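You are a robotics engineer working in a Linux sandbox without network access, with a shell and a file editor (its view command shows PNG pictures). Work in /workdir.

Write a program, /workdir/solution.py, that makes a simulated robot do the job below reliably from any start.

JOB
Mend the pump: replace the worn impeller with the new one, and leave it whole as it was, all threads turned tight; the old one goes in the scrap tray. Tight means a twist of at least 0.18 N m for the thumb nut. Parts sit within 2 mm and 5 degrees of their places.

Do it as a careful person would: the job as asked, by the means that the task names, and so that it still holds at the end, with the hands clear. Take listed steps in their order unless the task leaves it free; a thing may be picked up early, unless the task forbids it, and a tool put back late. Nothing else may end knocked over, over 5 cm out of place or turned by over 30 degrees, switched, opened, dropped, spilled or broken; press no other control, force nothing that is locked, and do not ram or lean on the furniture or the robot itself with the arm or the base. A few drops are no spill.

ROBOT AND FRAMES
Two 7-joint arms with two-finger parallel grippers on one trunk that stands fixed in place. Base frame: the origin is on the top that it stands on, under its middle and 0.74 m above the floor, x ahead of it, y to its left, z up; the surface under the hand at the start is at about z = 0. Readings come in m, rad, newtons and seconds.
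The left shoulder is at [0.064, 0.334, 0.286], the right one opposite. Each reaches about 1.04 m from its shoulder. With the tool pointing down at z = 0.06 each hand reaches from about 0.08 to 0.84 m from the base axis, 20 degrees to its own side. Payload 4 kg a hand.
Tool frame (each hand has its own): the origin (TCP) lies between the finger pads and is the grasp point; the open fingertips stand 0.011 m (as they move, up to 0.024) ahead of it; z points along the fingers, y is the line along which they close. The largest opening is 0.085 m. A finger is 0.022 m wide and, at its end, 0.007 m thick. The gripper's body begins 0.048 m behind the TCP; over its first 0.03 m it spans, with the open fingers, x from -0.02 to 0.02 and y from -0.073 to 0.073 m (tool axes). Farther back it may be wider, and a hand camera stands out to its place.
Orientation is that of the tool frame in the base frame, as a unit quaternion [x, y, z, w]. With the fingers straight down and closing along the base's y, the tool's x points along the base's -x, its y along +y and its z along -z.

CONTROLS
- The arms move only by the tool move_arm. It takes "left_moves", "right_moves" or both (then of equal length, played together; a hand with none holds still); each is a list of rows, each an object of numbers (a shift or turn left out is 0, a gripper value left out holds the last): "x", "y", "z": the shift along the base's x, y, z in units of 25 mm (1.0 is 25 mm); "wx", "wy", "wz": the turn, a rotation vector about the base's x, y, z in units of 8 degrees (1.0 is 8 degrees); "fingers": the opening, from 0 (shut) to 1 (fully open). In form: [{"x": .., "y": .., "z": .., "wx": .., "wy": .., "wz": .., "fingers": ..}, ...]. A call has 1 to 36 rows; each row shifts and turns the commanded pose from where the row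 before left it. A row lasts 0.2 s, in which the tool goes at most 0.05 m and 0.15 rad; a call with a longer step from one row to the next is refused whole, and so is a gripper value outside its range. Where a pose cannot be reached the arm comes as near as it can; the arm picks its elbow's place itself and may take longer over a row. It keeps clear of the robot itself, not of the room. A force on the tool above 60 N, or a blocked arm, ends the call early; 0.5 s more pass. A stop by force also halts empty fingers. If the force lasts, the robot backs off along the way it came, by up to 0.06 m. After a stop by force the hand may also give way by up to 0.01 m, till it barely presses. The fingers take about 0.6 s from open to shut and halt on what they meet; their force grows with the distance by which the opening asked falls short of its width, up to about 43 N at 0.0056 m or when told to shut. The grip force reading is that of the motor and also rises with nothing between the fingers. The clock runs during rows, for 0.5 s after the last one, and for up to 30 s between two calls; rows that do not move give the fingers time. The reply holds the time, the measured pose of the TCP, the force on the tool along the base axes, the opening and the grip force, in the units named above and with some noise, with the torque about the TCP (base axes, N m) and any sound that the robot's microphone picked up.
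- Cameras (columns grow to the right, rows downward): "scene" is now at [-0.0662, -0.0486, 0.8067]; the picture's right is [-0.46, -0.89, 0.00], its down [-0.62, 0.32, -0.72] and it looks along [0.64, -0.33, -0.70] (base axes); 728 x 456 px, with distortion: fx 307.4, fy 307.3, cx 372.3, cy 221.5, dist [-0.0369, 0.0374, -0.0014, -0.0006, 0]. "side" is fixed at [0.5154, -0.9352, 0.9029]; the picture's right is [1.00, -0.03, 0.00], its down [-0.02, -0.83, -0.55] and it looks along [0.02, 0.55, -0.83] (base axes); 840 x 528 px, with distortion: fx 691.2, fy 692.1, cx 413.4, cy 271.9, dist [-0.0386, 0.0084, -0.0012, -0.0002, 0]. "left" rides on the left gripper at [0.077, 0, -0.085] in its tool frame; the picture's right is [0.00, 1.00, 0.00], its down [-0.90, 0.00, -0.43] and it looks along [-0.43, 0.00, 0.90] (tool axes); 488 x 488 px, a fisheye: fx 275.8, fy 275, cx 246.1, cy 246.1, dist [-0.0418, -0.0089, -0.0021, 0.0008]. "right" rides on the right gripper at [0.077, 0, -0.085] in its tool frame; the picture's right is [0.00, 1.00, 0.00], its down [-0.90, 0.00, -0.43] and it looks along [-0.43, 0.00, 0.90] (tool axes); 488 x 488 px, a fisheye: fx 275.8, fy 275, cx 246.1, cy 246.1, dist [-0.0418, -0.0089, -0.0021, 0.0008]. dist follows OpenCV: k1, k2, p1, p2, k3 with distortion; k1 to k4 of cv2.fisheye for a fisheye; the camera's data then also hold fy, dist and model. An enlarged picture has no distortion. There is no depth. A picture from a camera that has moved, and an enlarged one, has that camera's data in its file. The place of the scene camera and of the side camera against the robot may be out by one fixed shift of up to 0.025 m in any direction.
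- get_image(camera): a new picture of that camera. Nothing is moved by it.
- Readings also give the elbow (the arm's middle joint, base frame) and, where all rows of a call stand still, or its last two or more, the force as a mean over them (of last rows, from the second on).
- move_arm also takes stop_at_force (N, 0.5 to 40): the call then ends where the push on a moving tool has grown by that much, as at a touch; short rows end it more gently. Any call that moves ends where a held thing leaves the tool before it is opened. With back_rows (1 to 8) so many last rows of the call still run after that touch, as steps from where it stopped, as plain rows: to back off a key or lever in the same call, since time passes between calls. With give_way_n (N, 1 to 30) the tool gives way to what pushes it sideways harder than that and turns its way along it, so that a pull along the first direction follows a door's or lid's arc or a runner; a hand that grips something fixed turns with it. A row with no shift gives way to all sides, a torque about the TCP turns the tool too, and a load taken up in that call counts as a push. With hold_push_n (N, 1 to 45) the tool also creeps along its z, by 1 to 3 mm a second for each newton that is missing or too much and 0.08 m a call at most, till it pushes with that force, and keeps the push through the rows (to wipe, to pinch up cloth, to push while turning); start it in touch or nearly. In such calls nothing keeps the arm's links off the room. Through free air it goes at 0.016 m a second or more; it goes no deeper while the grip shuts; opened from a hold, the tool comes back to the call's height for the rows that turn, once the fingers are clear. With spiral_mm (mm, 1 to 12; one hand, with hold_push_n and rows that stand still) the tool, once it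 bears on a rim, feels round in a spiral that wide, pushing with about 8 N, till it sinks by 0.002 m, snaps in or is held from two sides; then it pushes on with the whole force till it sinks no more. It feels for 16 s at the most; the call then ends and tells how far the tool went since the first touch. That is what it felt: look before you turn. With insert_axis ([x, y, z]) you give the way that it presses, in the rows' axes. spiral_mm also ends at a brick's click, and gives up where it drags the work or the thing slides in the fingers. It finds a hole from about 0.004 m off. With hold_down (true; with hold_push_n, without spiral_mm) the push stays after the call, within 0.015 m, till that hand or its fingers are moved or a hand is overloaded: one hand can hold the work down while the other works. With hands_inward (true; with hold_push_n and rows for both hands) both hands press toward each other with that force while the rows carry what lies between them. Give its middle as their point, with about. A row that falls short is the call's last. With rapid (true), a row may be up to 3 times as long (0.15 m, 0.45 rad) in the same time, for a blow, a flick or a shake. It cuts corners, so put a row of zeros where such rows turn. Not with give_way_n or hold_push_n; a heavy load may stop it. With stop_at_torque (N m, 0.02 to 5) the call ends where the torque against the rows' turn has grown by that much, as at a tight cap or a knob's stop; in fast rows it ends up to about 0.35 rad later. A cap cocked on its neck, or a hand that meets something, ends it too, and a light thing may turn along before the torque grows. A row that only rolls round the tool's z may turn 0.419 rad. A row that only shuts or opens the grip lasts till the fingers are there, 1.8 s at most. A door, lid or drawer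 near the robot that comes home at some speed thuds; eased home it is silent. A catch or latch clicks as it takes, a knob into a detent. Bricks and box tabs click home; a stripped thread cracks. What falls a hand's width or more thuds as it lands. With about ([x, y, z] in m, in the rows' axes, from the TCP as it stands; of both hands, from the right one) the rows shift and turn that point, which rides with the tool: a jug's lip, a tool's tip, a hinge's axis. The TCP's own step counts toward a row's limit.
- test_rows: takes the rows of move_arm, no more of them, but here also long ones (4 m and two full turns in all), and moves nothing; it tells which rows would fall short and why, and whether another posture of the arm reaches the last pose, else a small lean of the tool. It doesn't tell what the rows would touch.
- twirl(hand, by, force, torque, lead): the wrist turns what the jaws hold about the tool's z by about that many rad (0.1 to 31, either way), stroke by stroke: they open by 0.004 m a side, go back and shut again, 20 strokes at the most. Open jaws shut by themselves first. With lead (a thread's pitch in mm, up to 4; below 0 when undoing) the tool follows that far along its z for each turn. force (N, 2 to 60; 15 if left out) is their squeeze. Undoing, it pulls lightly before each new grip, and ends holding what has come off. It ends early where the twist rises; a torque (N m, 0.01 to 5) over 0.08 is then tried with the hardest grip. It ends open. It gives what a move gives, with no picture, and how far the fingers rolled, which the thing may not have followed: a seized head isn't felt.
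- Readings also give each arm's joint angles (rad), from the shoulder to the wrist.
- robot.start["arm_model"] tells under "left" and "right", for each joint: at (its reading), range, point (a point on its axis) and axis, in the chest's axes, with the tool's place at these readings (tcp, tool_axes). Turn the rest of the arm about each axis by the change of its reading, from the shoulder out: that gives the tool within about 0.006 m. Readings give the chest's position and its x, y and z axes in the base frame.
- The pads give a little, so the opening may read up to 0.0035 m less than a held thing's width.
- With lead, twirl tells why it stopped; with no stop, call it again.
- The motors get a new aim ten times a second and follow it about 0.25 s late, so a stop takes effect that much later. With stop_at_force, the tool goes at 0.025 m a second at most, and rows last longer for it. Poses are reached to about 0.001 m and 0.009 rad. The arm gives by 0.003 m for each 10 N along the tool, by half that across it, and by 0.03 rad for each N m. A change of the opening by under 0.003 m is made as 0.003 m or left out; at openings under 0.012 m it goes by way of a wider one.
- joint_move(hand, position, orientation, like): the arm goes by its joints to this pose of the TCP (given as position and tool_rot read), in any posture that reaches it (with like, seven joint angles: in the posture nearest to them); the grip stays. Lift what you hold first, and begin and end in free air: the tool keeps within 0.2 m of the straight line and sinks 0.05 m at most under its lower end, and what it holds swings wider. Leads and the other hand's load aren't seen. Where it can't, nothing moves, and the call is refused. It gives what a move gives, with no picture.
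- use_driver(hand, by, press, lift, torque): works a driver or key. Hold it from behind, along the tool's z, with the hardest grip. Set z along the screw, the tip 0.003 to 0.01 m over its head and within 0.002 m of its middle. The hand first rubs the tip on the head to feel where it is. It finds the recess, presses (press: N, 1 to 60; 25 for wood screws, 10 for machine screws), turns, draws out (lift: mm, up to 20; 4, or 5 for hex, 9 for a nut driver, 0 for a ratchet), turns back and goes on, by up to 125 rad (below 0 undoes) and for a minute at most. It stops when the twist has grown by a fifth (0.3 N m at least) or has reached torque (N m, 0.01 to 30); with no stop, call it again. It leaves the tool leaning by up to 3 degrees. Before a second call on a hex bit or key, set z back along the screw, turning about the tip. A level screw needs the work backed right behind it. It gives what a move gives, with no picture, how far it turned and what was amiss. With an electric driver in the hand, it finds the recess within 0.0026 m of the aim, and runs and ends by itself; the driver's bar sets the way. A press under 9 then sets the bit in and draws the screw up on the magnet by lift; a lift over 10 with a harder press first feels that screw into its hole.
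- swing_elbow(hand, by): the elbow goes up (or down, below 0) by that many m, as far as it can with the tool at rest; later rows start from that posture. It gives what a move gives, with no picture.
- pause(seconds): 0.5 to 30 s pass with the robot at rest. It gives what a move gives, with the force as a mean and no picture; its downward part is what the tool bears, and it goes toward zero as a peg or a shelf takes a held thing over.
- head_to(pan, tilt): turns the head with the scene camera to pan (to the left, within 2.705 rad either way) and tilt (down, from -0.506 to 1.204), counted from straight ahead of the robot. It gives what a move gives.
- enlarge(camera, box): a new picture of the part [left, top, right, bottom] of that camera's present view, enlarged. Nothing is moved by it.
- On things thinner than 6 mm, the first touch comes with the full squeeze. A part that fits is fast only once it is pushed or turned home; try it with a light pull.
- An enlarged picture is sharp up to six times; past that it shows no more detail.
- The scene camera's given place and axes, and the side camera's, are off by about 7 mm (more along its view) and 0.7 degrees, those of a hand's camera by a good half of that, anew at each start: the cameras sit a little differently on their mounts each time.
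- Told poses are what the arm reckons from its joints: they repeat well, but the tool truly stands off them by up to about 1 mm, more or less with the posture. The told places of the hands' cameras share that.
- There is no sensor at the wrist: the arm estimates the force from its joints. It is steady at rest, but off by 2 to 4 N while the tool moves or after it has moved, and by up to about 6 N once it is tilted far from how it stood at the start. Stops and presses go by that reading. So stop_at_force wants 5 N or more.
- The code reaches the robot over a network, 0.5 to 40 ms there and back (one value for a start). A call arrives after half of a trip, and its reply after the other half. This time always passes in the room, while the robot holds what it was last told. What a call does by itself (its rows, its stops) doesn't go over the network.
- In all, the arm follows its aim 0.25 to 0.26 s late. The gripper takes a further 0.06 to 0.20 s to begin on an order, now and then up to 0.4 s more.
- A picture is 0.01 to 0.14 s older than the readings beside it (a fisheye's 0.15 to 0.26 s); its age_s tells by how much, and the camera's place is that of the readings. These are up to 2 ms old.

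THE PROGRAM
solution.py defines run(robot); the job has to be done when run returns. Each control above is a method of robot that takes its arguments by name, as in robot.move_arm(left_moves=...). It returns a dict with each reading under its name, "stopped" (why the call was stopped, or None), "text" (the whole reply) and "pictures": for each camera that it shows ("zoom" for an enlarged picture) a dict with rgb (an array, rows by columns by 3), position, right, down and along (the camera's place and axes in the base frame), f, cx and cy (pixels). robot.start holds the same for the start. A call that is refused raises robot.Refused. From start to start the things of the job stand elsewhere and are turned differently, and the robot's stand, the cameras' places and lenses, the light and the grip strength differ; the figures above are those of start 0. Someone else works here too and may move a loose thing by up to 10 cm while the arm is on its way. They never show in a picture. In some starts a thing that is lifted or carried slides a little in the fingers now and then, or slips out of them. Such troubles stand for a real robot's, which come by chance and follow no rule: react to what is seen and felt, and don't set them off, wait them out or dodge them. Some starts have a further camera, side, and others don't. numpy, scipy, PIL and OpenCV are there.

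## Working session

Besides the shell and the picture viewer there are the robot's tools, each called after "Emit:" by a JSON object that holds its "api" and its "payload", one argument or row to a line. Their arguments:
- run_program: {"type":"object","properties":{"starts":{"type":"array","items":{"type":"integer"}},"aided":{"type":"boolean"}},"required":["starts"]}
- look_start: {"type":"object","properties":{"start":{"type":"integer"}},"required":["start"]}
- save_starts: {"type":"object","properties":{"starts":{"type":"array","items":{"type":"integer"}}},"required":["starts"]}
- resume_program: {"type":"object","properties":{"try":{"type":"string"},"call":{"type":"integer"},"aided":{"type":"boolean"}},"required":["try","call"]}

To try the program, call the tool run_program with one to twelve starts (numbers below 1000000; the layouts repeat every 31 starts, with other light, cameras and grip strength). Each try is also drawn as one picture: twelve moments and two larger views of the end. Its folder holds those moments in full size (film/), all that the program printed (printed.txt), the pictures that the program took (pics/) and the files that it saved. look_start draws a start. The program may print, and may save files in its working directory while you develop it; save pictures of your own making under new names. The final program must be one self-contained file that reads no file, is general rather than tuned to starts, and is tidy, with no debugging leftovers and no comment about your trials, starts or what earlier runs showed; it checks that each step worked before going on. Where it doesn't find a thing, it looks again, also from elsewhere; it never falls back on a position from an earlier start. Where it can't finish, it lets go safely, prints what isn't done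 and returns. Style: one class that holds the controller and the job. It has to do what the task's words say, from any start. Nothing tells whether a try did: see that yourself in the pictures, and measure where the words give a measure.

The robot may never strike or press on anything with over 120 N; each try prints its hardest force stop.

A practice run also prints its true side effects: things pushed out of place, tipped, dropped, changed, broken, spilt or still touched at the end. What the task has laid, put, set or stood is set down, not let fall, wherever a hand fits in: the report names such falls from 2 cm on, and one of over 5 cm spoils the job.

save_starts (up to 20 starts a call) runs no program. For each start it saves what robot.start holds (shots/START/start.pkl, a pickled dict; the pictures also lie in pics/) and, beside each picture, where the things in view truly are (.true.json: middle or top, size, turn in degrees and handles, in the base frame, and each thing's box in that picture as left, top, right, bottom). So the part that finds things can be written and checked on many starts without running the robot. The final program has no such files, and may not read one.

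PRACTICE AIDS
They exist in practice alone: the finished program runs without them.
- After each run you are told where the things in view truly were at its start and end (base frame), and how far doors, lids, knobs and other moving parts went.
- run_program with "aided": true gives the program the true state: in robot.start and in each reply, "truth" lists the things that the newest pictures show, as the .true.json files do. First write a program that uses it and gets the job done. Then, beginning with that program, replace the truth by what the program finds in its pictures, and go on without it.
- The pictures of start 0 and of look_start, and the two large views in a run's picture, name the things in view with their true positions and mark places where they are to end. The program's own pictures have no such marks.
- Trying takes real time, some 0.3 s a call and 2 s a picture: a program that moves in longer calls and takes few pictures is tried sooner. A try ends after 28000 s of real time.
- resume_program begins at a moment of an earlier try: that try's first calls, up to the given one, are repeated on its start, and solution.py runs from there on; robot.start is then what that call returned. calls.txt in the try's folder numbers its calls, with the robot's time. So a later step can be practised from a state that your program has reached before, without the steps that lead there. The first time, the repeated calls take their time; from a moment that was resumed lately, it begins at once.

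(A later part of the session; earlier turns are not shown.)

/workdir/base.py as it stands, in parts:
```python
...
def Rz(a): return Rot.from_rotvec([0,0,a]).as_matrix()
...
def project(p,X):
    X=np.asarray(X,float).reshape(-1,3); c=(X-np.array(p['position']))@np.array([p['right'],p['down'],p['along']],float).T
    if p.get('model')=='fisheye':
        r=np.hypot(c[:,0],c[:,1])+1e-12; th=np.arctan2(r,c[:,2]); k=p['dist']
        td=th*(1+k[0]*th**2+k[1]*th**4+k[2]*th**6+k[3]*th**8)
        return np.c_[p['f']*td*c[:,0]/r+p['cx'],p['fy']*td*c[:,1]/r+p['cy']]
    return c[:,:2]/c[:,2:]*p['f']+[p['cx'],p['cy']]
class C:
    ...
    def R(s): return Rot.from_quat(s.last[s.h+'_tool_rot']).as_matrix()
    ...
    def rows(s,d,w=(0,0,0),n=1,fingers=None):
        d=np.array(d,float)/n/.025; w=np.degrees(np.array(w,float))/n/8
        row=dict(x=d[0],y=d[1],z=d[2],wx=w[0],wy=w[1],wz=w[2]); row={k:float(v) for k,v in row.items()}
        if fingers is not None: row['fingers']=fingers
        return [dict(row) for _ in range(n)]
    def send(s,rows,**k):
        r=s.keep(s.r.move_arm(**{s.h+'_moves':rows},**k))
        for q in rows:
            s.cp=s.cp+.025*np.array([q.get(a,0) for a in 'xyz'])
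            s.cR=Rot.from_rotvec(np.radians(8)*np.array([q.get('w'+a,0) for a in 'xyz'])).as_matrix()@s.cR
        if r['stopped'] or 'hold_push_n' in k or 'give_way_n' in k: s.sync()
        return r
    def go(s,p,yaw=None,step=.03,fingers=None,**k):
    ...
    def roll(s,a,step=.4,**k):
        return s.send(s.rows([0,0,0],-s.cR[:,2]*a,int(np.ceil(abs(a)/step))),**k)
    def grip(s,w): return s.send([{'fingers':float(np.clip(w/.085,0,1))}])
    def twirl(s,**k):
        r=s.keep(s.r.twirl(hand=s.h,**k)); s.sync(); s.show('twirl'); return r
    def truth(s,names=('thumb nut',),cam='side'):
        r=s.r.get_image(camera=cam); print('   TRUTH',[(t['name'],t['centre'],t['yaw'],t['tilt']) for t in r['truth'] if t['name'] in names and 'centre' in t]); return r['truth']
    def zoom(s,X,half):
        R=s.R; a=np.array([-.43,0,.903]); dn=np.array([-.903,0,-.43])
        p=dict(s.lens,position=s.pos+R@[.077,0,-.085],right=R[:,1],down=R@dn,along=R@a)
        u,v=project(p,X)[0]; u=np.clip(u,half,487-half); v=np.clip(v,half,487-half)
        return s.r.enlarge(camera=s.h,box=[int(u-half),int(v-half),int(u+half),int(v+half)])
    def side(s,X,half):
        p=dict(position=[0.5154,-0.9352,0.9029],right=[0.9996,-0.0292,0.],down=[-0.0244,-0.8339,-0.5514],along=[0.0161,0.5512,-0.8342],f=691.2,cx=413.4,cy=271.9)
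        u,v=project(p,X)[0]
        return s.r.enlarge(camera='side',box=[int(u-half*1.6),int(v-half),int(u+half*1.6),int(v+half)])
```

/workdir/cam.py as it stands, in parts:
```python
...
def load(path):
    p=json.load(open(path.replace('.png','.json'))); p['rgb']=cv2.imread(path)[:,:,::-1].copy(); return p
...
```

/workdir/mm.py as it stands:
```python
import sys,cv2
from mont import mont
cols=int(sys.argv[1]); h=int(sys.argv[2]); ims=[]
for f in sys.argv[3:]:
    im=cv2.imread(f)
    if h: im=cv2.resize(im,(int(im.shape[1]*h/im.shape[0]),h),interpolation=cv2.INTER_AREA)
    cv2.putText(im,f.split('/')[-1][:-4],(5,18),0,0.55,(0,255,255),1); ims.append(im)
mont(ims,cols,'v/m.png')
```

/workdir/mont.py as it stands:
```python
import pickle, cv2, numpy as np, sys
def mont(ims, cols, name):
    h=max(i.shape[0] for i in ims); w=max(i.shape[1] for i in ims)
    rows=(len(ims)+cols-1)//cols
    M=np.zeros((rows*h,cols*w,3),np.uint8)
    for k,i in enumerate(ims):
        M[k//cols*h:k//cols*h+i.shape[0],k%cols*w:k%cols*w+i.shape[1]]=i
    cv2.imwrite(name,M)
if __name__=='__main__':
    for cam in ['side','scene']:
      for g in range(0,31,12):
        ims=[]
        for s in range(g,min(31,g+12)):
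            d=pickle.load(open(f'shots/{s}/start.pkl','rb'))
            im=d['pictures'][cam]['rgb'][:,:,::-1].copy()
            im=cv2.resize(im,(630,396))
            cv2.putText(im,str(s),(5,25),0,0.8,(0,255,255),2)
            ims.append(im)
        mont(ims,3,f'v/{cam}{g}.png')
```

```bash
cd /workdir; d=$(ls -d runs/* | tail -1); ls $d/pics/*zoom.png; cut -c1-190 $d/printed.txt | sed -n 1,14p; tail -1 $d/calls.txt; python3 mm.py 4 0 $d/pics/*zoom.png
```

```text
runs/011_start0/pics/224_zoom.png
runs/011_start0/pics/230_zoom.png
runs/011_start0/pics/240_zoom.png
runs/011_start0/pics/248_zoom.png
grip t 508.1 [0.4141, -0.5196, 0.0738] tilt [0.1 0.1] yaw 45.1 F [-2.8, 0.0, 0.9] T [0.18, -0.42, 0.1] w 0.0279 gf 42.7 j7 -1.021  
down t 517.8 [0.5235, -0.4533, 0.1486] tilt [0.1 0.3] yaw 45.1 F [-1.6, 1.4, 1.4] T [-0.18, -0.44, 0.11] w 0.0279 gf 43.0 j7 -1.431 stopped in row 19 (right hand): the force on the tool chan
push t 519.4 [0.5236, -0.4532, 0.1486] tilt [0.2 0.2] yaw 45.2 F [-1.6, 1.4, 1.3] T [-0.17, -0.43, 0.11] w 0.0279 gf 43.3 j7 -1.431 stopped in row 4 (right hand): the force on the tool chang
   TRUTH [('pump housing', [0.534, -0.442, 0.109], -45.0, 2)]
grip t 528.4 [0.423, -0.3538, 0.0285] tilt [-0.1  0.3] yaw 45.0 F [-1.7, 1.1, 1.6] T [-0.15, -0.32, 0.03] w 0.0258 gf 42.2 j7 -1.26  
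over t 535.4 [0.4772, -0.4272, 0.1572] tilt [0.4 0.3] yaw -135.2 F [-1.8, 0.9, 0.7] T [-0.09, -0.45, 0.05] w 0.0258 gf 43.4 j7 0.407  
on t 537.9 [0.4787, -0.4264, 0.144] tilt [ 0.4 -0.2] yaw -135.1 F [-1.0, 2.6, 2.3] T [-0.31, -0.35, 0.05] w 0.0258 gf 42.8 j7 0.386 stopped in row 10 (right hand): the force on the tool chan
   TRUTH [('thumb nut', [0.478, -0.427, 0.122], -46.0, 0), ('thumb nut', [0.374, -0.403, 0.007], -70.0, 0)]
press t 538.7 [0.4787, -0.4265, 0.144] tilt [0.5 0.1] yaw -135.1 F [1.9, 2.9, 2.6] T [-0.17, -0.19, 0.06] w 0.0258 gf 42.8 j7 0.389  
turned 0.50 t 541.3 [0.4782, -0.4276, 0.1428] tilt [ 0.8 -0.2] yaw 45.0 F [1.1, -0.7, 0.0] T [0.03, -0.34, 0.07] w 0.0258 gf 42.6 j7 -1.258  
   TRUTH [('thumb nut', [0.478, -0.427, 0.121], 134.0, 0), ('thumb nut', [0.374, -0.403, 0.007], -70.0, 0)]
turned 1.00 t 549.9 [0.4796, -0.4258, 0.1413] tilt [1.1 0.1] yaw 45.0 F [1.0, 1.4, 0.8] T [0.13, -0.48, 0.07] w 0.0258 gf 43.2 j7 -1.255  
   TRUTH [('thumb nut', [0.478, -0.427, 0.121], -46.0, 0), ('thumb nut', [0.374, -0.403, 0.007], -70.0, 0)]
turned 1.50 t 558.2 [0.4794, -0.4259, 0.1411] tilt [1.2 0.1] yaw 44.8 F [2.2, 3.7, 0.5] T [-0.14, -0.1, 0.09] w 0.0258 gf 42.9 j7 -1.255  
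280 632.1 s get_image
```

View /workdir/v/m.png

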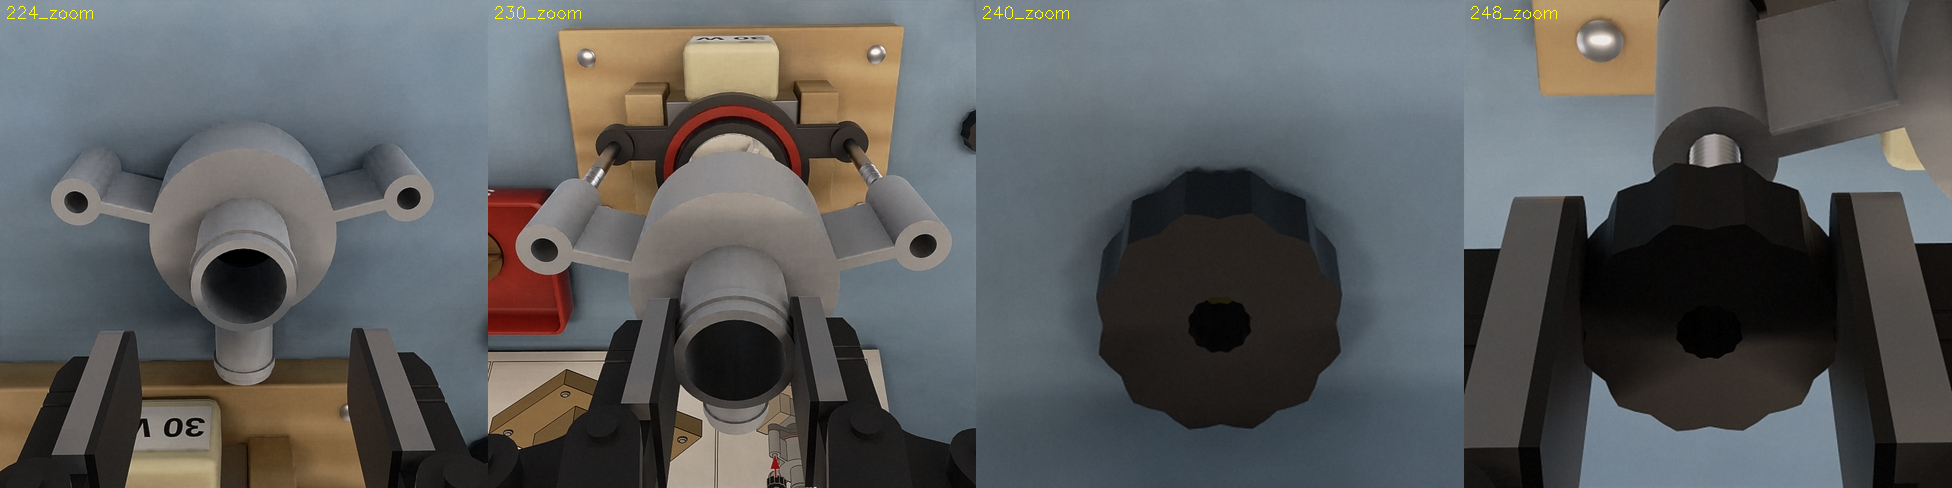

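```bash
cd /workdir; cat base.py > solution.py; cat >> solution.py <<'E'
P0=np.array([.5230,-.4530,0])
def W(x,y,z): return P0+Rz(-np.pi/4)@[x,y,z]
def run(robot):
    c=C(robot)
    def tz(tag):
        r=c.last; print(tag,'yaw %.1f'%np.degrees(np.arctan2(-c.R[1,0],-c.R[0,0])),'Tz',r['right_wrist_torque'][2],'w',r['right_gripper_width'],r['stopped'],[x for x in r['text'].split('\n') if 'heard' in x])
    c.roll(.6); tz('loosen')
    c.grip(.036); tz('open'); c.roll(1.5); tz('free ccw'); c.roll(-.1); tz('free cw'); c.grip(0); tz('grip')
    for i in range(12): c.roll(-.08); tz(i)
    c.truth()
    c.roll(.9); c.grip(.036); c.roll(.3); 
    c.twirl(by=3,force=20,lead=1.0,torque=.25); c.truth()
    c.twirl(by=3,force=20,lead=1.0,torque=.25); c.truth()
    c.twirl(by=3,force=20,lead=1.0,torque=.35); c.truth()
    c.roll(1.5); c.grip(0); tz('grip')
    for i in range(14): c.roll(-.1); tz(i)
    c.truth()
E
```

```text
(no output)
```

Emit:
{"api": "resume_program", "payload": {
  "try": "011_start0",
  "call": 279,
  "aided": true
}}

```text
start 0: the program ran to its end; ended at 698 s after 44 calls; force stops 0; side effects: pump nut0 is still touched; picture: runs/012_start0/film.png
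truly, at the start (base frame, m): pump gasket middle [0.523, -0.453, 0.074], turned -45.0 degrees; pump housing middle [0.534, -0.442, 0.107], turned -45.0 degrees; new impeller middle [0.598, -0.39, 0.013], turned 108.0 degrees; thumb nut middle [0.478, -0.427, 0.116], turned -45.0 degrees; thumb nut middle [0.549, -0.498, 0.116], turned -45.0 degrees; scrap tray top [0.692, -0.515, 0.004], turned -46.0 degrees; scrap tray middle [0.692, -0.515, 0.013], turned -46.0 degrees; pump leaflet middle [0.777, -0.359, 0.133], turned -45.0 degrees
truly, at the end (base frame, m): pump gasket middle [0.522, -0.453, 0.074], turned -45.0 degrees; pump housing middle [0.535, -0.442, 0.107], turned -45.0 degrees; new impeller middle [0.523, -0.453, 0.093], turned 16.0 degrees; thumb nut middle [0.478, -0.427, 0.116], turned -80.0 degrees; thumb nut middle [0.374, -0.403, 0.007], turned -70.0 degrees; worn impeller middle [0.69, -0.515, 0.017], turned -45.0 degrees; scrap tray top [0.692, -0.515, 0.004], turned -46.0 degrees; scrap tray middle [0.692, -0.515, 0.013], turned -46.0 degrees; pump leaflet middle [0.777, -0.359, 0.133], turned -45.0 degrees
loosen yaw 79.1 Tz 0.04 w 0.0252 None []
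open yaw 79.1 Tz 0.03 w 0.0364 None []
free ccw yaw 165.5 Tz -0.02 w 0.036 None []
free cw yaw 159.4 Tz -0.03 w 0.0364 None []
grip yaw 159.4 Tz -0.01 w 0.0258 None []
0 yaw 155.3 Tz -0.02 w 0.0258 None []
1 yaw 150.6 Tz 0.05 w 0.0258 None []
2 yaw 146.2 Tz 0.0 w 0.0258 None []
3 yaw 141.5 Tz -0.03 w 0.0258 None []
4 yaw 137.2 Tz 0.15 w 0.0258 None []
5 yaw 132.6 Tz 0.18 w 0.0258 None []
6 yaw 127.9 Tz 0.27 w 0.0258 None []
7 yaw 123.5 Tz 0.46 w 0.0258 None []
8 yaw 119.1 Tz 0.35 w 0.0258 None []
9 yaw 114.6 Tz 0.38 w 0.0258 None []
10 yaw 109.7 Tz 0.34 w 0.0258 None []
11 yaw 105.1 Tz 0.24 w 0.0255 None []
   TRUTH [('thumb nut', [0.478, -0.427, 0.116], -66.0, 0), ('thumb nut', [0.374, -0.403, 0.007], -70.0, 0)]
twirl t 662.2 [0.4778, -0.4267, 0.1377] tilt [ 1.2 -0.5] yaw 163.3 F [-2.5, 2.1, -0.8] T [-0.29, -0.5, 0.01] w 0.0384 gf 0.2 j7 -0.604 the twist at the wrist rose to the torque asked for ['fingers rolled: 0.524', 'strokes: 2']
   TRUTH [('thumb nut', [0.478, -0.427, 0.116], -60.0, 0), ('thumb nut', [0.374, -0.403, 0.007], -70.0, 0)]
twirl t 673.3 [0.4778, -0.4266, 0.1376] tilt [ 1.2 -0.4] yaw 161.9 F [-1.7, 1.8, 1.6] T [-0.22, -0.3, 0.02] w 0.0381 gf 0.0 j7 -0.613 the twist at the wrist rose to the torque asked for ['fingers rolled: 0.017', 'strokes: 2']
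   TRUTH [('thumb nut', [0.478, -0.427, 0.116], -63.0, 0), ('thumb nut', [0.374, -0.403, 0.007], -70.0, 0)]
twirl t 684.7 [0.4782, -0.4267, 0.1378] tilt [ 1.2 -0.5] yaw 161.0 F [-2.4, 0.8, 1.0] T [-0.14, -0.55, 0.03] w 0.0381 gf 0.1 j7 -0.614 the twist at the wrist rose to the torque asked for ['fingers rolled: 0.017', 'strokes: 2']
   TRUTH [('thumb nut', [0.478, -0.427, 0.116], -64.0, 0), ('thumb nut', [0.374, -0.403, 0.007], -70.0, 0)]
grip yaw -112.9 Tz -0.02 w 0.0255 None []
0 yaw -118.2 Tz 0.47 w 0.0255 None []
1 yaw -123.4 Tz 0.45 w 0.0255 None []
2 yaw -129.3 Tz 0.49 w 0.0255 None []
3 yaw -135.3 Tz 0.46 w 0.0258 None []
4 yaw -141.3 Tz 0.31 w 0.0258 None []
5 yaw -147.2 Tz 0.21 w 0.0255 None []
6 yaw -152.7 Tz 0.32 w 0.0252 None []
7 yaw -158.0 Tz 0.54 w 0.0255 None []
8 yaw -163.7 Tz 0.34 w 0.0258 None []
9 yaw -169.7 Tz 0.29 w 0.0258 None []
10 yaw -175.8 Tz 0.24 w 0.0255 None []
11 yaw 178.4 Tz 0.31 w 0.0252 None []
12 yaw 173.1 Tz 0.52 w 0.0252 None []
13 yaw 167.6 Tz 0.58 w 0.0255 None []
   TRUTH [('thumb nut', [0.478, -0.427, 0.116], -80.0, 0), ('thumb nut', [0.374, -0.403, 0.007], -70.0, 0)]
```

```bash
cd /workdir; d=$(ls -d runs/* | tail -1); cut -c1-260 $d/printed.txt | sed -n 1,24p; tail -1 $d/calls.txt
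```

```text
loosen yaw 79.1 Tz 0.04 w 0.0252 None []
open yaw 79.1 Tz 0.03 w 0.0364 None []
free ccw yaw 165.5 Tz -0.02 w 0.036 None []
free cw yaw 159.4 Tz -0.03 w 0.0364 None []
grip yaw 159.4 Tz -0.01 w 0.0258 None []
0 yaw 155.3 Tz -0.02 w 0.0258 None []
1 yaw 150.6 Tz 0.05 w 0.0258 None []
2 yaw 146.2 Tz 0.0 w 0.0258 None []
3 yaw 141.5 Tz -0.03 w 0.0258 None []
4 yaw 137.2 Tz 0.15 w 0.0258 None []
5 yaw 132.6 Tz 0.18 w 0.0258 None []
6 yaw 127.9 Tz 0.27 w 0.0258 None []
7 yaw 123.5 Tz 0.46 w 0.0258 None []
8 yaw 119.1 Tz 0.35 w 0.0258 None []
9 yaw 114.6 Tz 0.38 w 0.0258 None []
10 yaw 109.7 Tz 0.34 w 0.0258 None []
11 yaw 105.1 Tz 0.24 w 0.0255 None []
   TRUTH [('thumb nut', [0.478, -0.427, 0.116], -66.0, 0), ('thumb nut', [0.374, -0.403, 0.007], -70.0, 0)]
twirl t 662.2 [0.4778, -0.4267, 0.1377] tilt [ 1.2 -0.5] yaw 163.3 F [-2.5, 2.1, -0.8] T [-0.29, -0.5, 0.01] w 0.0384 gf 0.2 j7 -0.604 the twist at the wrist rose to the torque asked for ['fingers rolled: 0.524', 'strokes: 2']
   TRUTH [('thumb nut', [0.478, -0.427, 0.116], -60.0, 0), ('thumb nut', [0.374, -0.403, 0.007], -70.0, 0)]
twirl t 673.3 [0.4778, -0.4266, 0.1376] tilt [ 1.2 -0.4] yaw 161.9 F [-1.7, 1.8, 1.6] T [-0.22, -0.3, 0.02] w 0.0381 gf 0.0 j7 -0.613 the twist at the wrist rose to the torque asked for ['fingers rolled: 0.017', 'strokes: 2']
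   TRUTH [('thumb nut', [0.478, -0.427, 0.116], -63.0, 0), ('thumb nut', [0.374, -0.403, 0.007], -70.0, 0)]
twirl t 684.7 [0.4782, -0.4267, 0.1378] tilt [ 1.2 -0.5] yaw 161.0 F [-2.4, 0.8, 1.0] T [-0.14, -0.55, 0.03] w 0.0381 gf 0.1 j7 -0.614 the twist at the wrist rose to the torque asked for ['fingers rolled: 0.017', 'strokes: 2']
   TRUTH [('thumb nut', [0.478, -0.427, 0.116], -64.0, 0), ('thumb nut', [0.374, -0.403, 0.007], -70.0, 0)]
323 698.2 s get_image
```

```bash
cd /workdir; cat base.py > solution.py; cat >> solution.py <<'E'
P0=np.array([.5230,-.4530,0])
def W(x,y,z): return P0+Rz(-np.pi/4)@[x,y,z]
def run(robot):
    c=C(robot); D=[]
    def rec(tag,r):
        p=list(r['pictures'].values())[0]; D.append(dict(p,tag=tag,tcp=c.pos,R=c.R,w=c.last['right_gripper_width']))
    def still(): c.send(c.rows([0,0,0],n=2))
    for k,(yaw,z,off) in enumerate([(45,.22,.035),(135,.2,.0),(225,.22,.035),(315,.2,0.01),(90,.3,.0)]):
        a=np.radians(yaw); u=np.array([np.cos(a),np.sin(a),0])
        c.go(P0+off*u+[0,0,z],a); still(); print(yaw,c.j7,c.last['right_elbow'])
        rec('pump',c.zoom(P0+[0,0,.08],125))
        if k in(0,4): rec('wide',robot.get_image(camera='right'))
        if k==1: rec('imp',c.zoom([.598,-.39,.012],45)); rec('tray',c.zoom([.692,-.515,.012],90))
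        if k==2: rec('imp',c.zoom([.598,-.39,.012],45))
        if k==4: rec('tray',c.zoom([.692,-.515,.012],70))
    c.go(W(-.16,-.05,.25),np.pi/4); c.go(W(-.16,-.05,.08)); still()
    rec('pump',c.zoom(P0+[0,0,.08],110))
    c.go(W(-.2,-.05,.08)); still()
    for w in (.085,.06,.04,.026,.014,0):
        c.grip(w); still(); rec('fing',c.zoom(c.pos+c.R@[0,0,-.005],150))
        if w in (.085,.04): rec('grip',c.side(c.pos+[0,0,.08],130)); rec('wide',robot.get_image(camera='right'))
    c.grip(.04); c.roll(-np.pi/4+np.pi/2); still(); rec('grip',c.side(c.pos+[0,0,.08],130))
    pickle.dump(D,open('data.pkl','wb'))
E
```

```text
(no output)
```

Emit:
{"api": "run_program", "payload": {
  "starts": [0],
  "aided": true
}}

```text
start 0: the program ran to its end; ended at 41 s after 57 calls; force stops 0; side effects: none; picture: runs/013_start0/film.png
truly, at the start (base frame, m): pump gasket middle [0.523, -0.453, 0.074], turned -45.0 degrees; pump housing middle [0.534, -0.442, 0.107], turned -45.0 degrees; new impeller middle [0.598, -0.39, 0.013], turned 108.0 degrees; thumb nut middle [0.478, -0.427, 0.116], turned -45.0 degrees; thumb nut middle [0.549, -0.498, 0.116], turned -45.0 degrees; scrap tray top [0.692, -0.515, 0.004], turned -46.0 degrees; scrap tray middle [0.692, -0.515, 0.013], turned -46.0 degrees; pump leaflet middle [0.777, -0.359, 0.133], turned -45.0 degrees
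truly, at the end (base frame, m): pump gasket middle [0.523, -0.453, 0.074], turned -45.0 degrees; pump housing middle [0.534, -0.442, 0.107], turned -45.0 degrees; new impeller middle [0.598, -0.39, 0.013], turned 108.0 degrees; thumb nut middle [0.478, -0.427, 0.116], turned -45.0 degrees; thumb nut middle [0.549, -0.498, 0.116], turned -45.0 degrees; scrap tray top [0.692, -0.515, 0.004], turned -46.0 degrees; scrap tray middle [0.692, -0.515, 0.013], turned -46.0 degrees; pump leaflet middle [0.777, -0.359, 0.133], turned -45.0 degrees
45 -1.785 [0.2941, -0.2721, 0.631]
135 -0.74 [0.2409, -0.445, 0.6481]
225 0.237 [0.232, -0.6431, 0.5078]
315 1.721 [0.2831, -0.6457, 0.452]
90 -0.771 [0.2981, -0.2319, 0.6189]
```

```bash
cd /workdir; d=$(ls -d runs/* | tail -1); ls $d; python3 - <<E
import pickle,cv2,numpy as np
from mont import mont
D=pickle.load(open('$d/data.pkl','rb'))
ims=[]
for i,p in enumerate(D):
    im=p['rgb'][:,:,::-1].copy(); im=cv2.resize(im,(int(im.shape[1]*330/im.shape[0]),330),interpolation=cv2.INTER_AREA)
    if im.shape[1]>330: o=(im.shape[1]-330)//2; im=im[:,o:o+330].copy()
    cv2.putText(im,'%d %s'%(i,p['tag']),(5,18),0,0.55,(0,255,255),1); ims.append(im)
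mont(ims,6,'v/m.png')
E
```

```text
calls.txt
data.pkl
film
film.png
pics
printed.txt
solution.py
```

View /workdir/v/m.png

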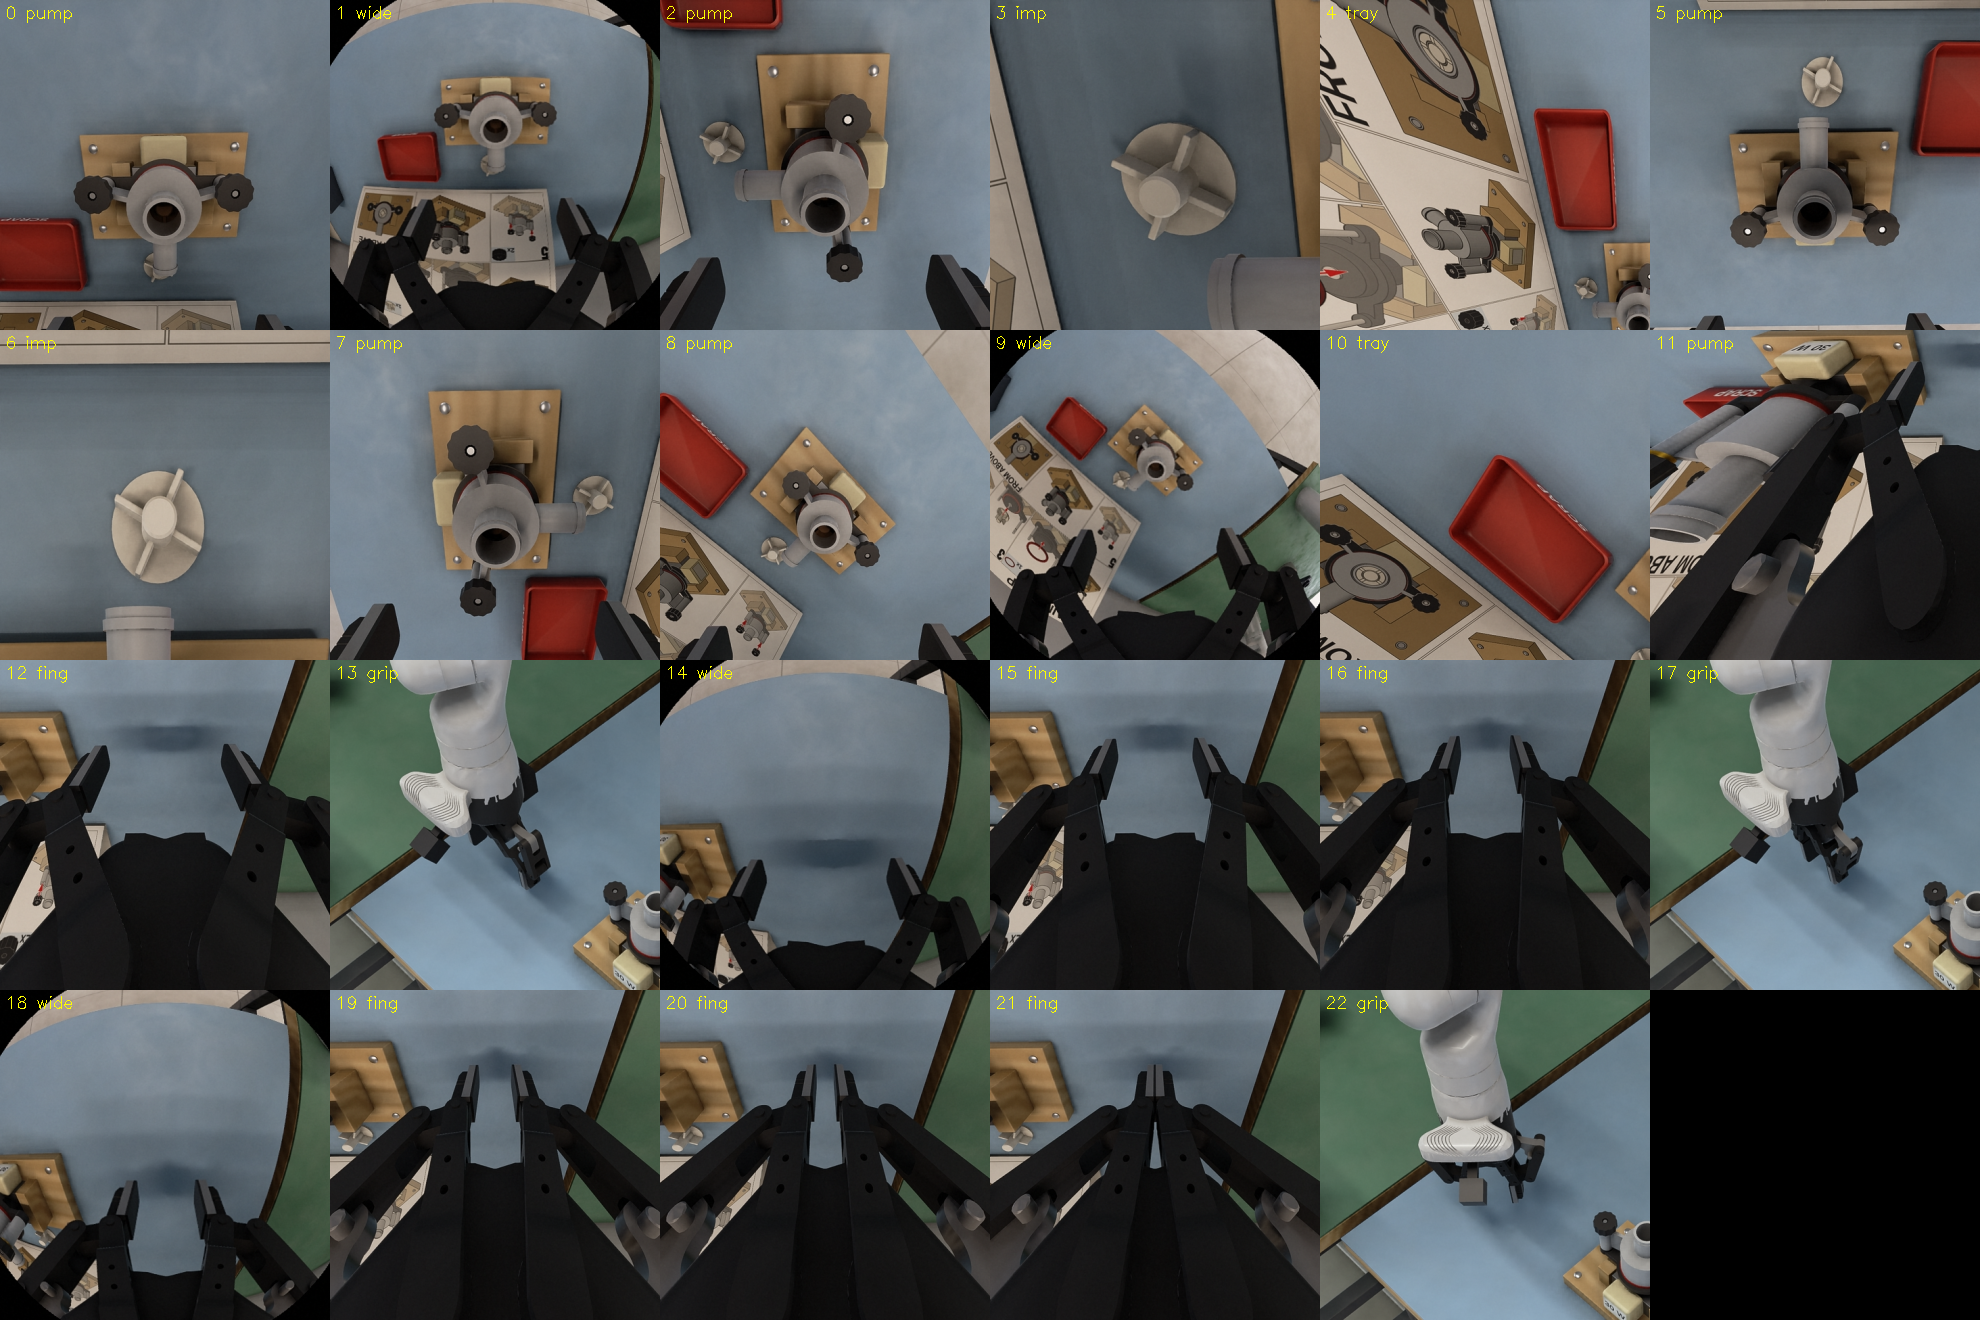

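```bash
cd /workdir; mkdir -p src; cat > src/a_geom.py <<'E'
import cv2
import numpy as np
from scipy.spatial import ConvexHull
from scipy.spatial.transform import Rotation

MM = 0.001
UP = np.array([0.0, 0.0, 1.0])
DOWN = np.diag([-1.0, 1.0, -1.0])


# ---------------------------------------------------------------- frames

def turn(vector):
    """The rotation matrix of a rotation vector."""
    return Rotation.from_rotvec(np.asarray(vector, float)).as_matrix()


def turn_of(matrix):
    """The rotation vector of a rotation matrix."""
    return Rotation.from_matrix(matrix).as_rotvec()


def frame(place=(0, 0, 0), axes=np.eye(3)):
    pose = np.eye(4)
    pose[:3, :3], pose[:3, 3] = axes, place
    return pose


def level(place, yaw=0.0):
    return frame(place, turn(UP * yaw))


def apply(pose, points):
    return np.asarray(points, float) @ pose[:3, :3].T + pose[:3, 3]


def inverse(pose):
    return frame(-pose[:3, :3].T @ pose[:3, 3], pose[:3, :3].T)


def shifted(pose, by):
    return frame(pose[:3, 3] + by, pose[:3, :3])


def yaw_of(pose):
    return np.arctan2(pose[1, 0] - pose[0, 1], pose[0, 0] + pose[1, 1])


def tilt_of(pose):
    return np.arccos(np.clip(pose[2, 2], -1, 1))


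def wrap(angle):
    return (angle + np.pi) % (2 * np.pi) - np.pi


def unit(vectors):
    return vectors / (np.linalg.norm(vectors, axis=-1, keepdims=True) + 1e-12)


def norm(vector):
    return float(np.linalg.norm(vector))


# ---------------------------------------------------------------- solids

def solid(points, colour, marks=True):
    """A convex solid from corner points in mm; `marks` tells whether its edges are fit to measure by."""
    points = np.asarray(points, float) * MM
    hull = ConvexHull(points)
    planes = hull.equations
    face, corner = np.indices(hull.neighbors.shape).reshape(2, -1)
    other = hull.neighbors.ravel()
    real = (face < other) & ((planes[face, :3] * planes[other, :3]).sum(1) < 0.99999)
    face, corner, other = face[real], corner[real], other[real]
    middle = (points.min(0) + points.max(0)) / 2
    return dict(points=points, colour=colour, marks=marks, middle=middle,
                radius=np.linalg.norm(points - middle, axis=1).max(),
                planes=np.unique(planes.round(7), axis=0),
                ends=np.c_[hull.simplices[face, (corner + 1) % 3], hull.simplices[face, (corner + 2) % 3]],
                sides=np.stack([planes[face, :3], planes[other, :3]], 1))


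def block(x, y, z):
    return np.array([(i, j, k) for i in x for j in y for k in z], float)


def drum(*rings, at=(0, 0), sides=40):
    """Corner points of a round body given as (radius, height) rings."""
    angle = np.arange(sides) * 2 * np.pi / sides
    grow = 2 / (1 + np.cos(np.pi / sides))
    return np.vstack([np.c_[at[0] + r * grow * np.cos(angle), at[1] + r * grow * np.sin(angle), np.full(sides, z)]
                      for r, z in rings])


def spun(points, degrees):
    return points @ turn(UP * np.radians(degrees)).T


def cast(origin, rays, bodies):
    """For each ray the distance, colour, normal and body index of the first of (solids, pose) that it meets."""
    depth = np.full(len(rays), np.inf)
    colour, normal = np.zeros((2, len(rays), 3))
    owner = np.full(len(rays), -1)
    for index, (solids, pose) in enumerate(bodies):
        start, ways = apply(inverse(pose), origin), rays @ pose[:3, :3]
        for part in solids:
            to = part["middle"] - start
            near = np.flatnonzero(to @ to - (ways @ to) ** 2 < part["radius"] ** 2)
            if not len(near):
                continue
            rate = ways[near] @ part["planes"][:, :3].T
            reach = -(part["planes"][:, :3] @ start + part["planes"][:, 3]) / np.where(rate == 0, 1e-12, rate)
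            entries = np.where(rate < 0, reach, -np.inf)
            entry = entries.max(1)
            hit = (entry > 0) & (entry < np.where(rate >= 0, reach, np.inf).min(1)) & (entry < depth[near])
            near = near[hit]
            depth[near], colour[near], owner[near] = entry[hit], part["colour"], index
            normal[near] = part["planes"][entries[hit].argmax(1), :3] @ pose[:3, :3].T
    return depth, colour, normal, owner


def distance(points, bodies):
    """For each point a lower bound of its distance from the bodies (below 0 inside)."""
    gap = np.full(len(points), np.inf)
    for solids, pose in bodies:
        local = apply(inverse(pose), points)
        for part in solids:
            gap = np.minimum(gap, (local @ part["planes"][:, :3].T + part["planes"][:, 3]).max(1))
    return gap


def corners(solids):
    return np.vstack([part["points"] for part in solids])


# ---------------------------------------------------------------- pictures

def picture(data, mount=np.eye(4), fingers=()):
    """A camera's picture with its pose, the correction of its mount and the robot's own bodies in view."""
    axes = Rotation.from_matrix(np.array([data["right"], data["down"], data["along"]], float).T).as_matrix()
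    told = frame(data["position"], axes)
    return dict(rgb=np.asarray(data["rgb"], np.float32), told=told, pose=told @ mount, own=list(fingers),
                focal=np.array([data["f"], data.get("fy", data["f"])]), centre=np.array([data["cx"], data["cy"]]),
                dist=np.array(data.get("dist", np.zeros(5)), float), fisheye=data.get("model") == "fisheye")


def project(pic, points):
    local = apply(inverse(pic["pose"]), np.reshape(points, (-1, 3)))
    k = pic["dist"]
    if pic["fisheye"]:
        radius = np.hypot(local[:, 0], local[:, 1]) + 1e-12
        angle = np.arctan2(radius, local[:, 2])
        bent = angle * np.polyval([*k[3::-1], 1], np.minimum(angle, 1.5) ** 2)
        flat = local[:, :2] * (bent / radius)[:, None]
    else:
        flat = np.clip(local[:, :2] / np.maximum(local[:, 2:], 1e-6), -9, 9)
        x, y = flat.T
        rr = x * x + y * y
        flat = (flat * np.polyval([k[4], k[1], k[0], 1], np.minimum(rr, 3))[:, None]
                + np.c_[2 * k[2] * x * y + k[3] * (rr + 2 * x * x), 2 * k[3] * x * y + k[2] * (rr + 2 * y * y)])
    return flat * pic["focal"] + pic["centre"]


def rays_of(pic, pixels):
    flat = (np.reshape(pixels, (-1, 2)) - pic["centre"]) / pic["focal"]
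    if pic["fisheye"]:
        bent = np.linalg.norm(flat, axis=1) + 1e-12
        angle = bent
        for _ in range(8):
            angle = bent / np.polyval([*pic["dist"][3::-1], 1], np.minimum(angle, 1.5) ** 2)
        local = np.c_[flat * (np.sin(angle) / bent)[:, None], np.cos(angle)]
    else:
        flat = cv2.undistortPoints(flat[:, None], np.eye(3), pic["dist"])[:, 0]
        local = unit(np.c_[flat, np.ones(len(flat))])
    return local @ pic["pose"][:3, :3].T


def inside(pic, pixels, margin=2):
    height, width = pic["rgb"].shape[:2]
    within = ((pixels >= margin) & (pixels <= [width - 1 - margin, height - 1 - margin])).all(-1)
    if pic["fisheye"]:
        within &= np.linalg.norm(pixels - pic["centre"], axis=-1) < 0.56 * width - margin
    return within


def sample(image, pixels):
    pixels = np.asarray(pixels, np.float32)
    return cv2.remap(image, pixels[..., 0], pixels[..., 1], cv2.INTER_LINEAR, borderMode=cv2.BORDER_REPLICATE)


def pixel_size(pic, point):
    return norm(point - pic["pose"][:3, 3]) / pic["focal"][0]


# ---------------------------------------------------------------- fitting a model's edges to pictures

def outline(pic, solids, pose, others, ground):
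    """Points on the edges that a body shows in a picture, with their normals and the colour step across them."""
    eye = pic["pose"][:3, 3]
    local_eye = apply(inverse(pose), eye)
    size = pixel_size(pic, apply(pose, solids[0]["middle"]))
    points, ways, source = [], [], []
    for index, part in enumerate(solids):
        if not part["marks"]:
            continue
        a, b = part["points"][part["ends"].T]
        facing = (part["sides"] * (local_eye - a)[:, None]).sum(2) > 0
        crease = (part["sides"][:, 0] * part["sides"][:, 1]).sum(1) < 0.8
        shown = np.flatnonzero((facing[:, 0] != facing[:, 1]) | (facing.all(1) & crease))
        counts = np.ceil(np.linalg.norm(b - a, axis=1)[shown] / (5 * size)).astype(int)
        edge = np.repeat(shown, counts)
        share = (np.arange(len(edge)) - np.repeat(np.cumsum(counts) - counts, counts) + 0.5) / np.repeat(counts, counts)
        points.append(a[edge] + share[:, None] * (b - a)[edge])
        ways.append(unit(b - a)[edge])
        source.append(np.c_[np.full(len(edge), index), edge, share])
    points, ways = apply(pose, np.vstack(points)), np.vstack(ways) @ pose[:3, :3].T
    pixels = project(pic, points)
    along = project(pic, points + ways * size) - pixels
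    keep = inside(pic, pixels, 4) & (np.linalg.norm(along, axis=1) > 0.15)
    bodies = [(solids, pose), *others, *pic["own"]]
    depth = cast(eye, unit(points - eye), bodies)[0]
    keep &= depth > np.linalg.norm(points - eye, axis=1) - 0.25 * MM
    points, pixels, across = points[keep], pixels[keep], unit(along[keep]) @ [[0, 1], [-1, 0]]
    if not len(points):
        return points, pixels, across, np.zeros((0, 3)), np.zeros((0, 3))
    near, far = (cast(eye, rays_of(pic, pixels + side * across), bodies) for side in (-1.2, 1.2))
    for hit in (near, far):
        hit[1][hit[3] < 0] = ground
    step = np.log(far[1] + 15) - np.log(near[1] + 15)
    jump = np.abs(np.minimum(near[0], 9) - np.minimum(far[0], 9)) > 4 * MM + 6 * size
    keep2 = (np.linalg.norm(step, axis=1) > 0.1) | ((near[2] * far[2]).sum(1) < 0.8) | jump
    return points[keep2], pixels[keep2], across[keep2], step[keep2], np.vstack(source)[keep][keep2]


def edge_offsets(pic, pixels, across, step, reach):
    """How far along its normal each outline point has to go to the best edge within `reach` px, and its weight."""
    span = np.arange(-int(reach) - 2, int(reach) + 3)
    line = pixels[:, None] + span[None, :, None] * across[:, None]
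    along = across @ [[0, 1], [-1, 0]]
    profile = sum(sample(pic["rgb"], line + side * along[:, None]) for side in (-2, -1, 0, 1, 2)) / 5
    slope = profile[:, 2:] - profile[:, :-2]
    strength = np.linalg.norm(slope, axis=2)
    contrast = strength / np.sqrt(profile[:, 1:-1].mean(2) + 12)
    expected = np.linalg.norm(step, axis=1) > 0.25
    agree = (unit(slope) * unit(step)[:, None]).sum(2)
    merit = np.sqrt(contrast) * np.where(expected[:, None], np.clip(0.75 + agree, 0.3, 1), 1)
    merit *= np.exp(-0.7 * (span[1:-1] / reach) ** 2)
    peak = (strength[:, 1:-1] >= strength[:, :-2]) & (strength[:, 1:-1] > strength[:, 2:])
    best = np.where(peak, merit[:, 1:-1], 0).argmax(1) + 1
    rows = np.arange(len(best))
    low, mid, high = (strength[rows, best + i] for i in (-1, 0, 1))
    offset = span[1:-1][best] + np.clip(0.5 * (low - high) / (low - 2 * mid + high - 1e-6), -0.5, 0.5)
    weight = np.clip((contrast[rows, best] - 0.5) / 2.5, 0, 1) * peak.any(1) * np.where(expected, 1, 0.5)
    return offset, weight, expected


def fit(solids, pose, pics, sigma, ground, others=(), reach=4 * MM, mount=None):
    """Fits a body's pose to its edges in the pictures.

    sigma: how far the pose may be off (x, y, z, turns about x, y, z). With `mount`, the camera's mount
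    is fitted as well, in place. Returns the pose and the share of the outline that lies on an edge.
    """
    prior, moved = pose, np.zeros(12)
    spread = np.r_[sigma, [4 * MM] * 3, [0.008] * 3] if mount is not None else np.r_[sigma, [1e-9] * 6]
    share = 0.0
    for shrink in (1, 1, 0.6, 0.4, 0.25, 0.15, 0.1, 0):
        rows, gaps, weights, widths, sure = [], [], [], [], []
        for pic in pics:
            points, pixels, across, step, _ = outline(pic, solids, pose, others, ground)
            if len(points) < 8:
                continue
            size = pixel_size(pic, points.mean(0))
            width = max(3.0, reach * shrink / size)
            offset, weight, expected = edge_offsets(pic, pixels, across, step, width)
            pull = np.stack([((project(pic, points + d) - pixels) * across).sum(1) for d in np.eye(3) * 1e-5], 1) / 1e-5
            seen, local_pull = apply(inverse(pic["pose"]), points), pull @ pic["pose"][:3, :3]
            rows.append(np.c_[pull, np.cross(points - pose[:3, 3], pull), -local_pull, -np.cross(seen, local_pull)])
            gaps.append(offset)
            weights.append(weight)
            widths.append(np.full(len(offset), width))
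            sure.append((np.abs(offset) < max(1.2, 0.45 * MM / size))[expected] * (weight[expected] > 0.15))
        if not rows:
            return prior, 0.0
        rows, gaps, weights, widths, sure = (np.concatenate(x) for x in (rows, gaps, weights, widths, sure))
        share = sure.sum() / max(len(sure), 25)
        change = np.zeros(12)
        for soft in (1.0, 0.6, 0.4, 0.3, 0.25):
            trust = weights / (1 + ((gaps - rows @ change) / (soft * widths)) ** 2) ** 2 / (0.5 * widths) ** 2
            scaled = rows * spread
            change = spread * np.linalg.solve(scaled.T @ (scaled * trust[:, None]) + np.eye(12),
                                              scaled.T @ (gaps * trust) - moved / spread)
        moved += change
        pose = frame(pose[:3, 3] + change[:3], turn(change[3:6]) @ pose[:3, :3])
        if mount is not None:
            mount[:] = mount @ frame(change[6:9], turn(change[9:]))
            for pic in pics:
                pic["pose"] = pic["told"] @ mount
    return pose, share
E
cat > dev.py <<'E'
import sys,json,pickle,glob
exec(open('/workdir/src/a_geom.py').read())
from mont import mont
def loadpng(path):
    p=json.load(open(path.replace('.png','.json'))); p['rgb']=cv2.imread(path)[:,:,::-1].copy(); return p
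TABLE=np.array([110,132,152.])
def overlay(pic,bodies,scale=2,others=()):
    im=cv2.resize(pic['rgb'][:,:,::-1].astype(np.uint8),None,fx=scale,fy=scale,interpolation=cv2.INTER_CUBIC)
    for i,(s,p) in enumerate(bodies):
        pts,px,ac,step,_=outline(pic,s,p,[b for j,b in enumerate(bodies) if j!=i]+list(others),TABLE)
        for q,st in zip(px,step):
            cv2.circle(im,tuple(np.round(((q+.5)*scale-.5)*8).astype(int)),8,(0,255,0) if norm(st)>.25 else (255,0,255),-1,cv2.LINE_AA,3)
    return im
E
cat > models_dev.py <<'E'
WOOD,BLACK,GREY,RED,CREAM,BROWN,STEEL,PAPER,HOLE=(170,128,78),(48,45,44),(145,145,148),(150,32,24),(185,175,155),(120,72,34),(160,156,152),(185,178,165),(22,20,20)
DIM=dict(bx=75,by0=-50,by1=50,bz=12,sx=64,sy0=-38,sy1=38,
 kx0=23,kx1=38,ky0=-25,ky1=25,kz=42, cx=18,cy0=-44,cy1=-20,cz=48,
 br=33,bz1=72,armw=7,armz=71,bossr=7.5,bossz=75,stx=50.2,sty=-13.46,stz=123,
 gr=30,gi=25.5,gz=75,spr=24.5,spz=79,wr=6,shr=2.5,shz=92,
 hr=29.5,hz=38,ir=13,beadr=14,b0=57,b1=60,iz=64,bore=10.5,slr=7,slz=34,slh=3.5,ribz=30,outr=10,outz=22,outy=60,
 nr=13,ni=12.2,nz=14,nh=3.2, dr=20,dz=2,hubr=7,hubz=25,vr=19.5,vz=15,vt=1.2,
 tx=60,ty=45,tz=25,tc=5)
def build(d):
    g=type('o',(),d)
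    studs=[(-g.stx,g.sty),(g.stx,g.sty)]
    base=[solid(block((-g.bx,g.bx),(g.by0,g.by1),(0,g.bz)),WOOD),
      solid(block((-g.cx,g.cx),(g.cy0,g.cy1),(18,g.cz)),(190,175,130)),
      solid(block((-g.kx0,g.kx0),(-20,20),(12,50)),(80,76,76),False),
      solid(drum((g.br,62),(g.br,g.bz1)),BLACK),
      solid(drum((g.gr,72),(g.gr,g.gz)),RED),
      solid(drum((g.gi,74),(g.gi,g.gz+.05)),HOLE),
      solid(drum((g.spr,74),(g.spr,g.spz)),BLACK,False),
      solid(drum((g.wr,78),(g.wr,g.spz+.5),sides=20),STEEL),
      solid(drum((g.shr,78),(g.shr,g.shz-.8),(g.shr-.8,g.shz),sides=16),STEEL)]
    for s,(x,y) in zip((-1,1),studs):
        base+=[solid(block((s*g.kx0,s*g.kx1),(g.ky0,g.ky1),(g.bz,g.kz)),WOOD),
          solid(block((0,x),(y-g.armw,y+g.armw),(64,g.armz)),BLACK),
          solid(drum((g.bossr,64),(g.bossr,g.bossz),at=(x,y),sides=20),BLACK),
          solid(drum((3,74),(3,g.stz-1),(2,g.stz),at=(x,y),sides=16),STEEL)]
    hous=[solid(drum((g.hr,0),(g.hr,g.hz)),GREY),solid(drum((g.ir,30),(g.ir,g.iz)),GREY),solid(drum((g.beadr,g.b0),(g.beadr,g.b1)),GREY),
      solid(drum((g.bore,60),(g.bore,g.iz+.05)),HOLE),
      solid(drum((g.outr,20),(g.outr,g.outy),at=(0,-g.outz),sides=24)@turn([-np.pi/2,0,0]).T,GREY)]
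    for s,(x,y) in zip((-1,1),studs):
        hous+=[solid(drum((g.slr,0),(g.slr,g.slz),at=(x,y),sides=24),GREY),solid(drum((g.slh,30),(g.slh,g.slz+.05),at=(x,y),sides=16),HOLE),
          solid(spun(block((s*25,s*47),(-1.5,1.5),(2,g.ribz)),-15*s),GREY)]
    a=np.radians([-15,0,15,165,180,195]); r=np.array([g.ni,g.nr,g.ni]*2)
    lobe=np.vstack([np.c_[r*np.cos(a),r*np.sin(a),np.full(6,z)] for z in (0,g.nz)])
    nut=[solid(spun(lobe,k),BLACK) for k in range(0,180,30)]+[solid(drum((g.nh,1),(g.nh,g.nz+.05),sides=12),HOLE)]
    def imp(c): return [solid(drum((g.dr,0),(g.dr,g.dz)),c),solid(drum((g.hubr,1),(g.hubr,g.hubz),sides=24),c)]+[solid(spun(block((-g.vr,g.vr),(-g.vt,g.vt),(1,g.vz)),k),c) for k in (0,90)]
    tray=[solid(np.vstack([block((-g.tx+u,g.tx-u),(-g.ty+g.tc-u,g.ty-g.tc+u),(0,g.tz)) for u in (0,g.tc)]),RED)]
    return dict(base=base,housing=hous,nut=nut,new=imp(CREAM),worn=imp(BROWN),tray=tray)
E
cat > t2.py <<'E'
exec(open('dev.py').read()); exec(open('models_dev.py').read())
D=pickle.load(open('runs/013_start0/data.pkl','rb'))
M=build(DIM)
P=level([.5230,-.4530,0],-np.pi/4)
bodies=[(M['base'],P),(M['housing'],P@level([0,0,.075]))]+[(M['nut'],P@level([s*.0502,-.01346,.109])) for s in (-1,1)]
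ims=[overlay(picture(D[i]),bodies)[100:-100,100:-100] for i in (2,5)]
mont(ims,2,'v/m.png')
E
time python3 t2.py
```

```text
real	0m0.780s
user	0m0.727s
sys	0m0.114s
```

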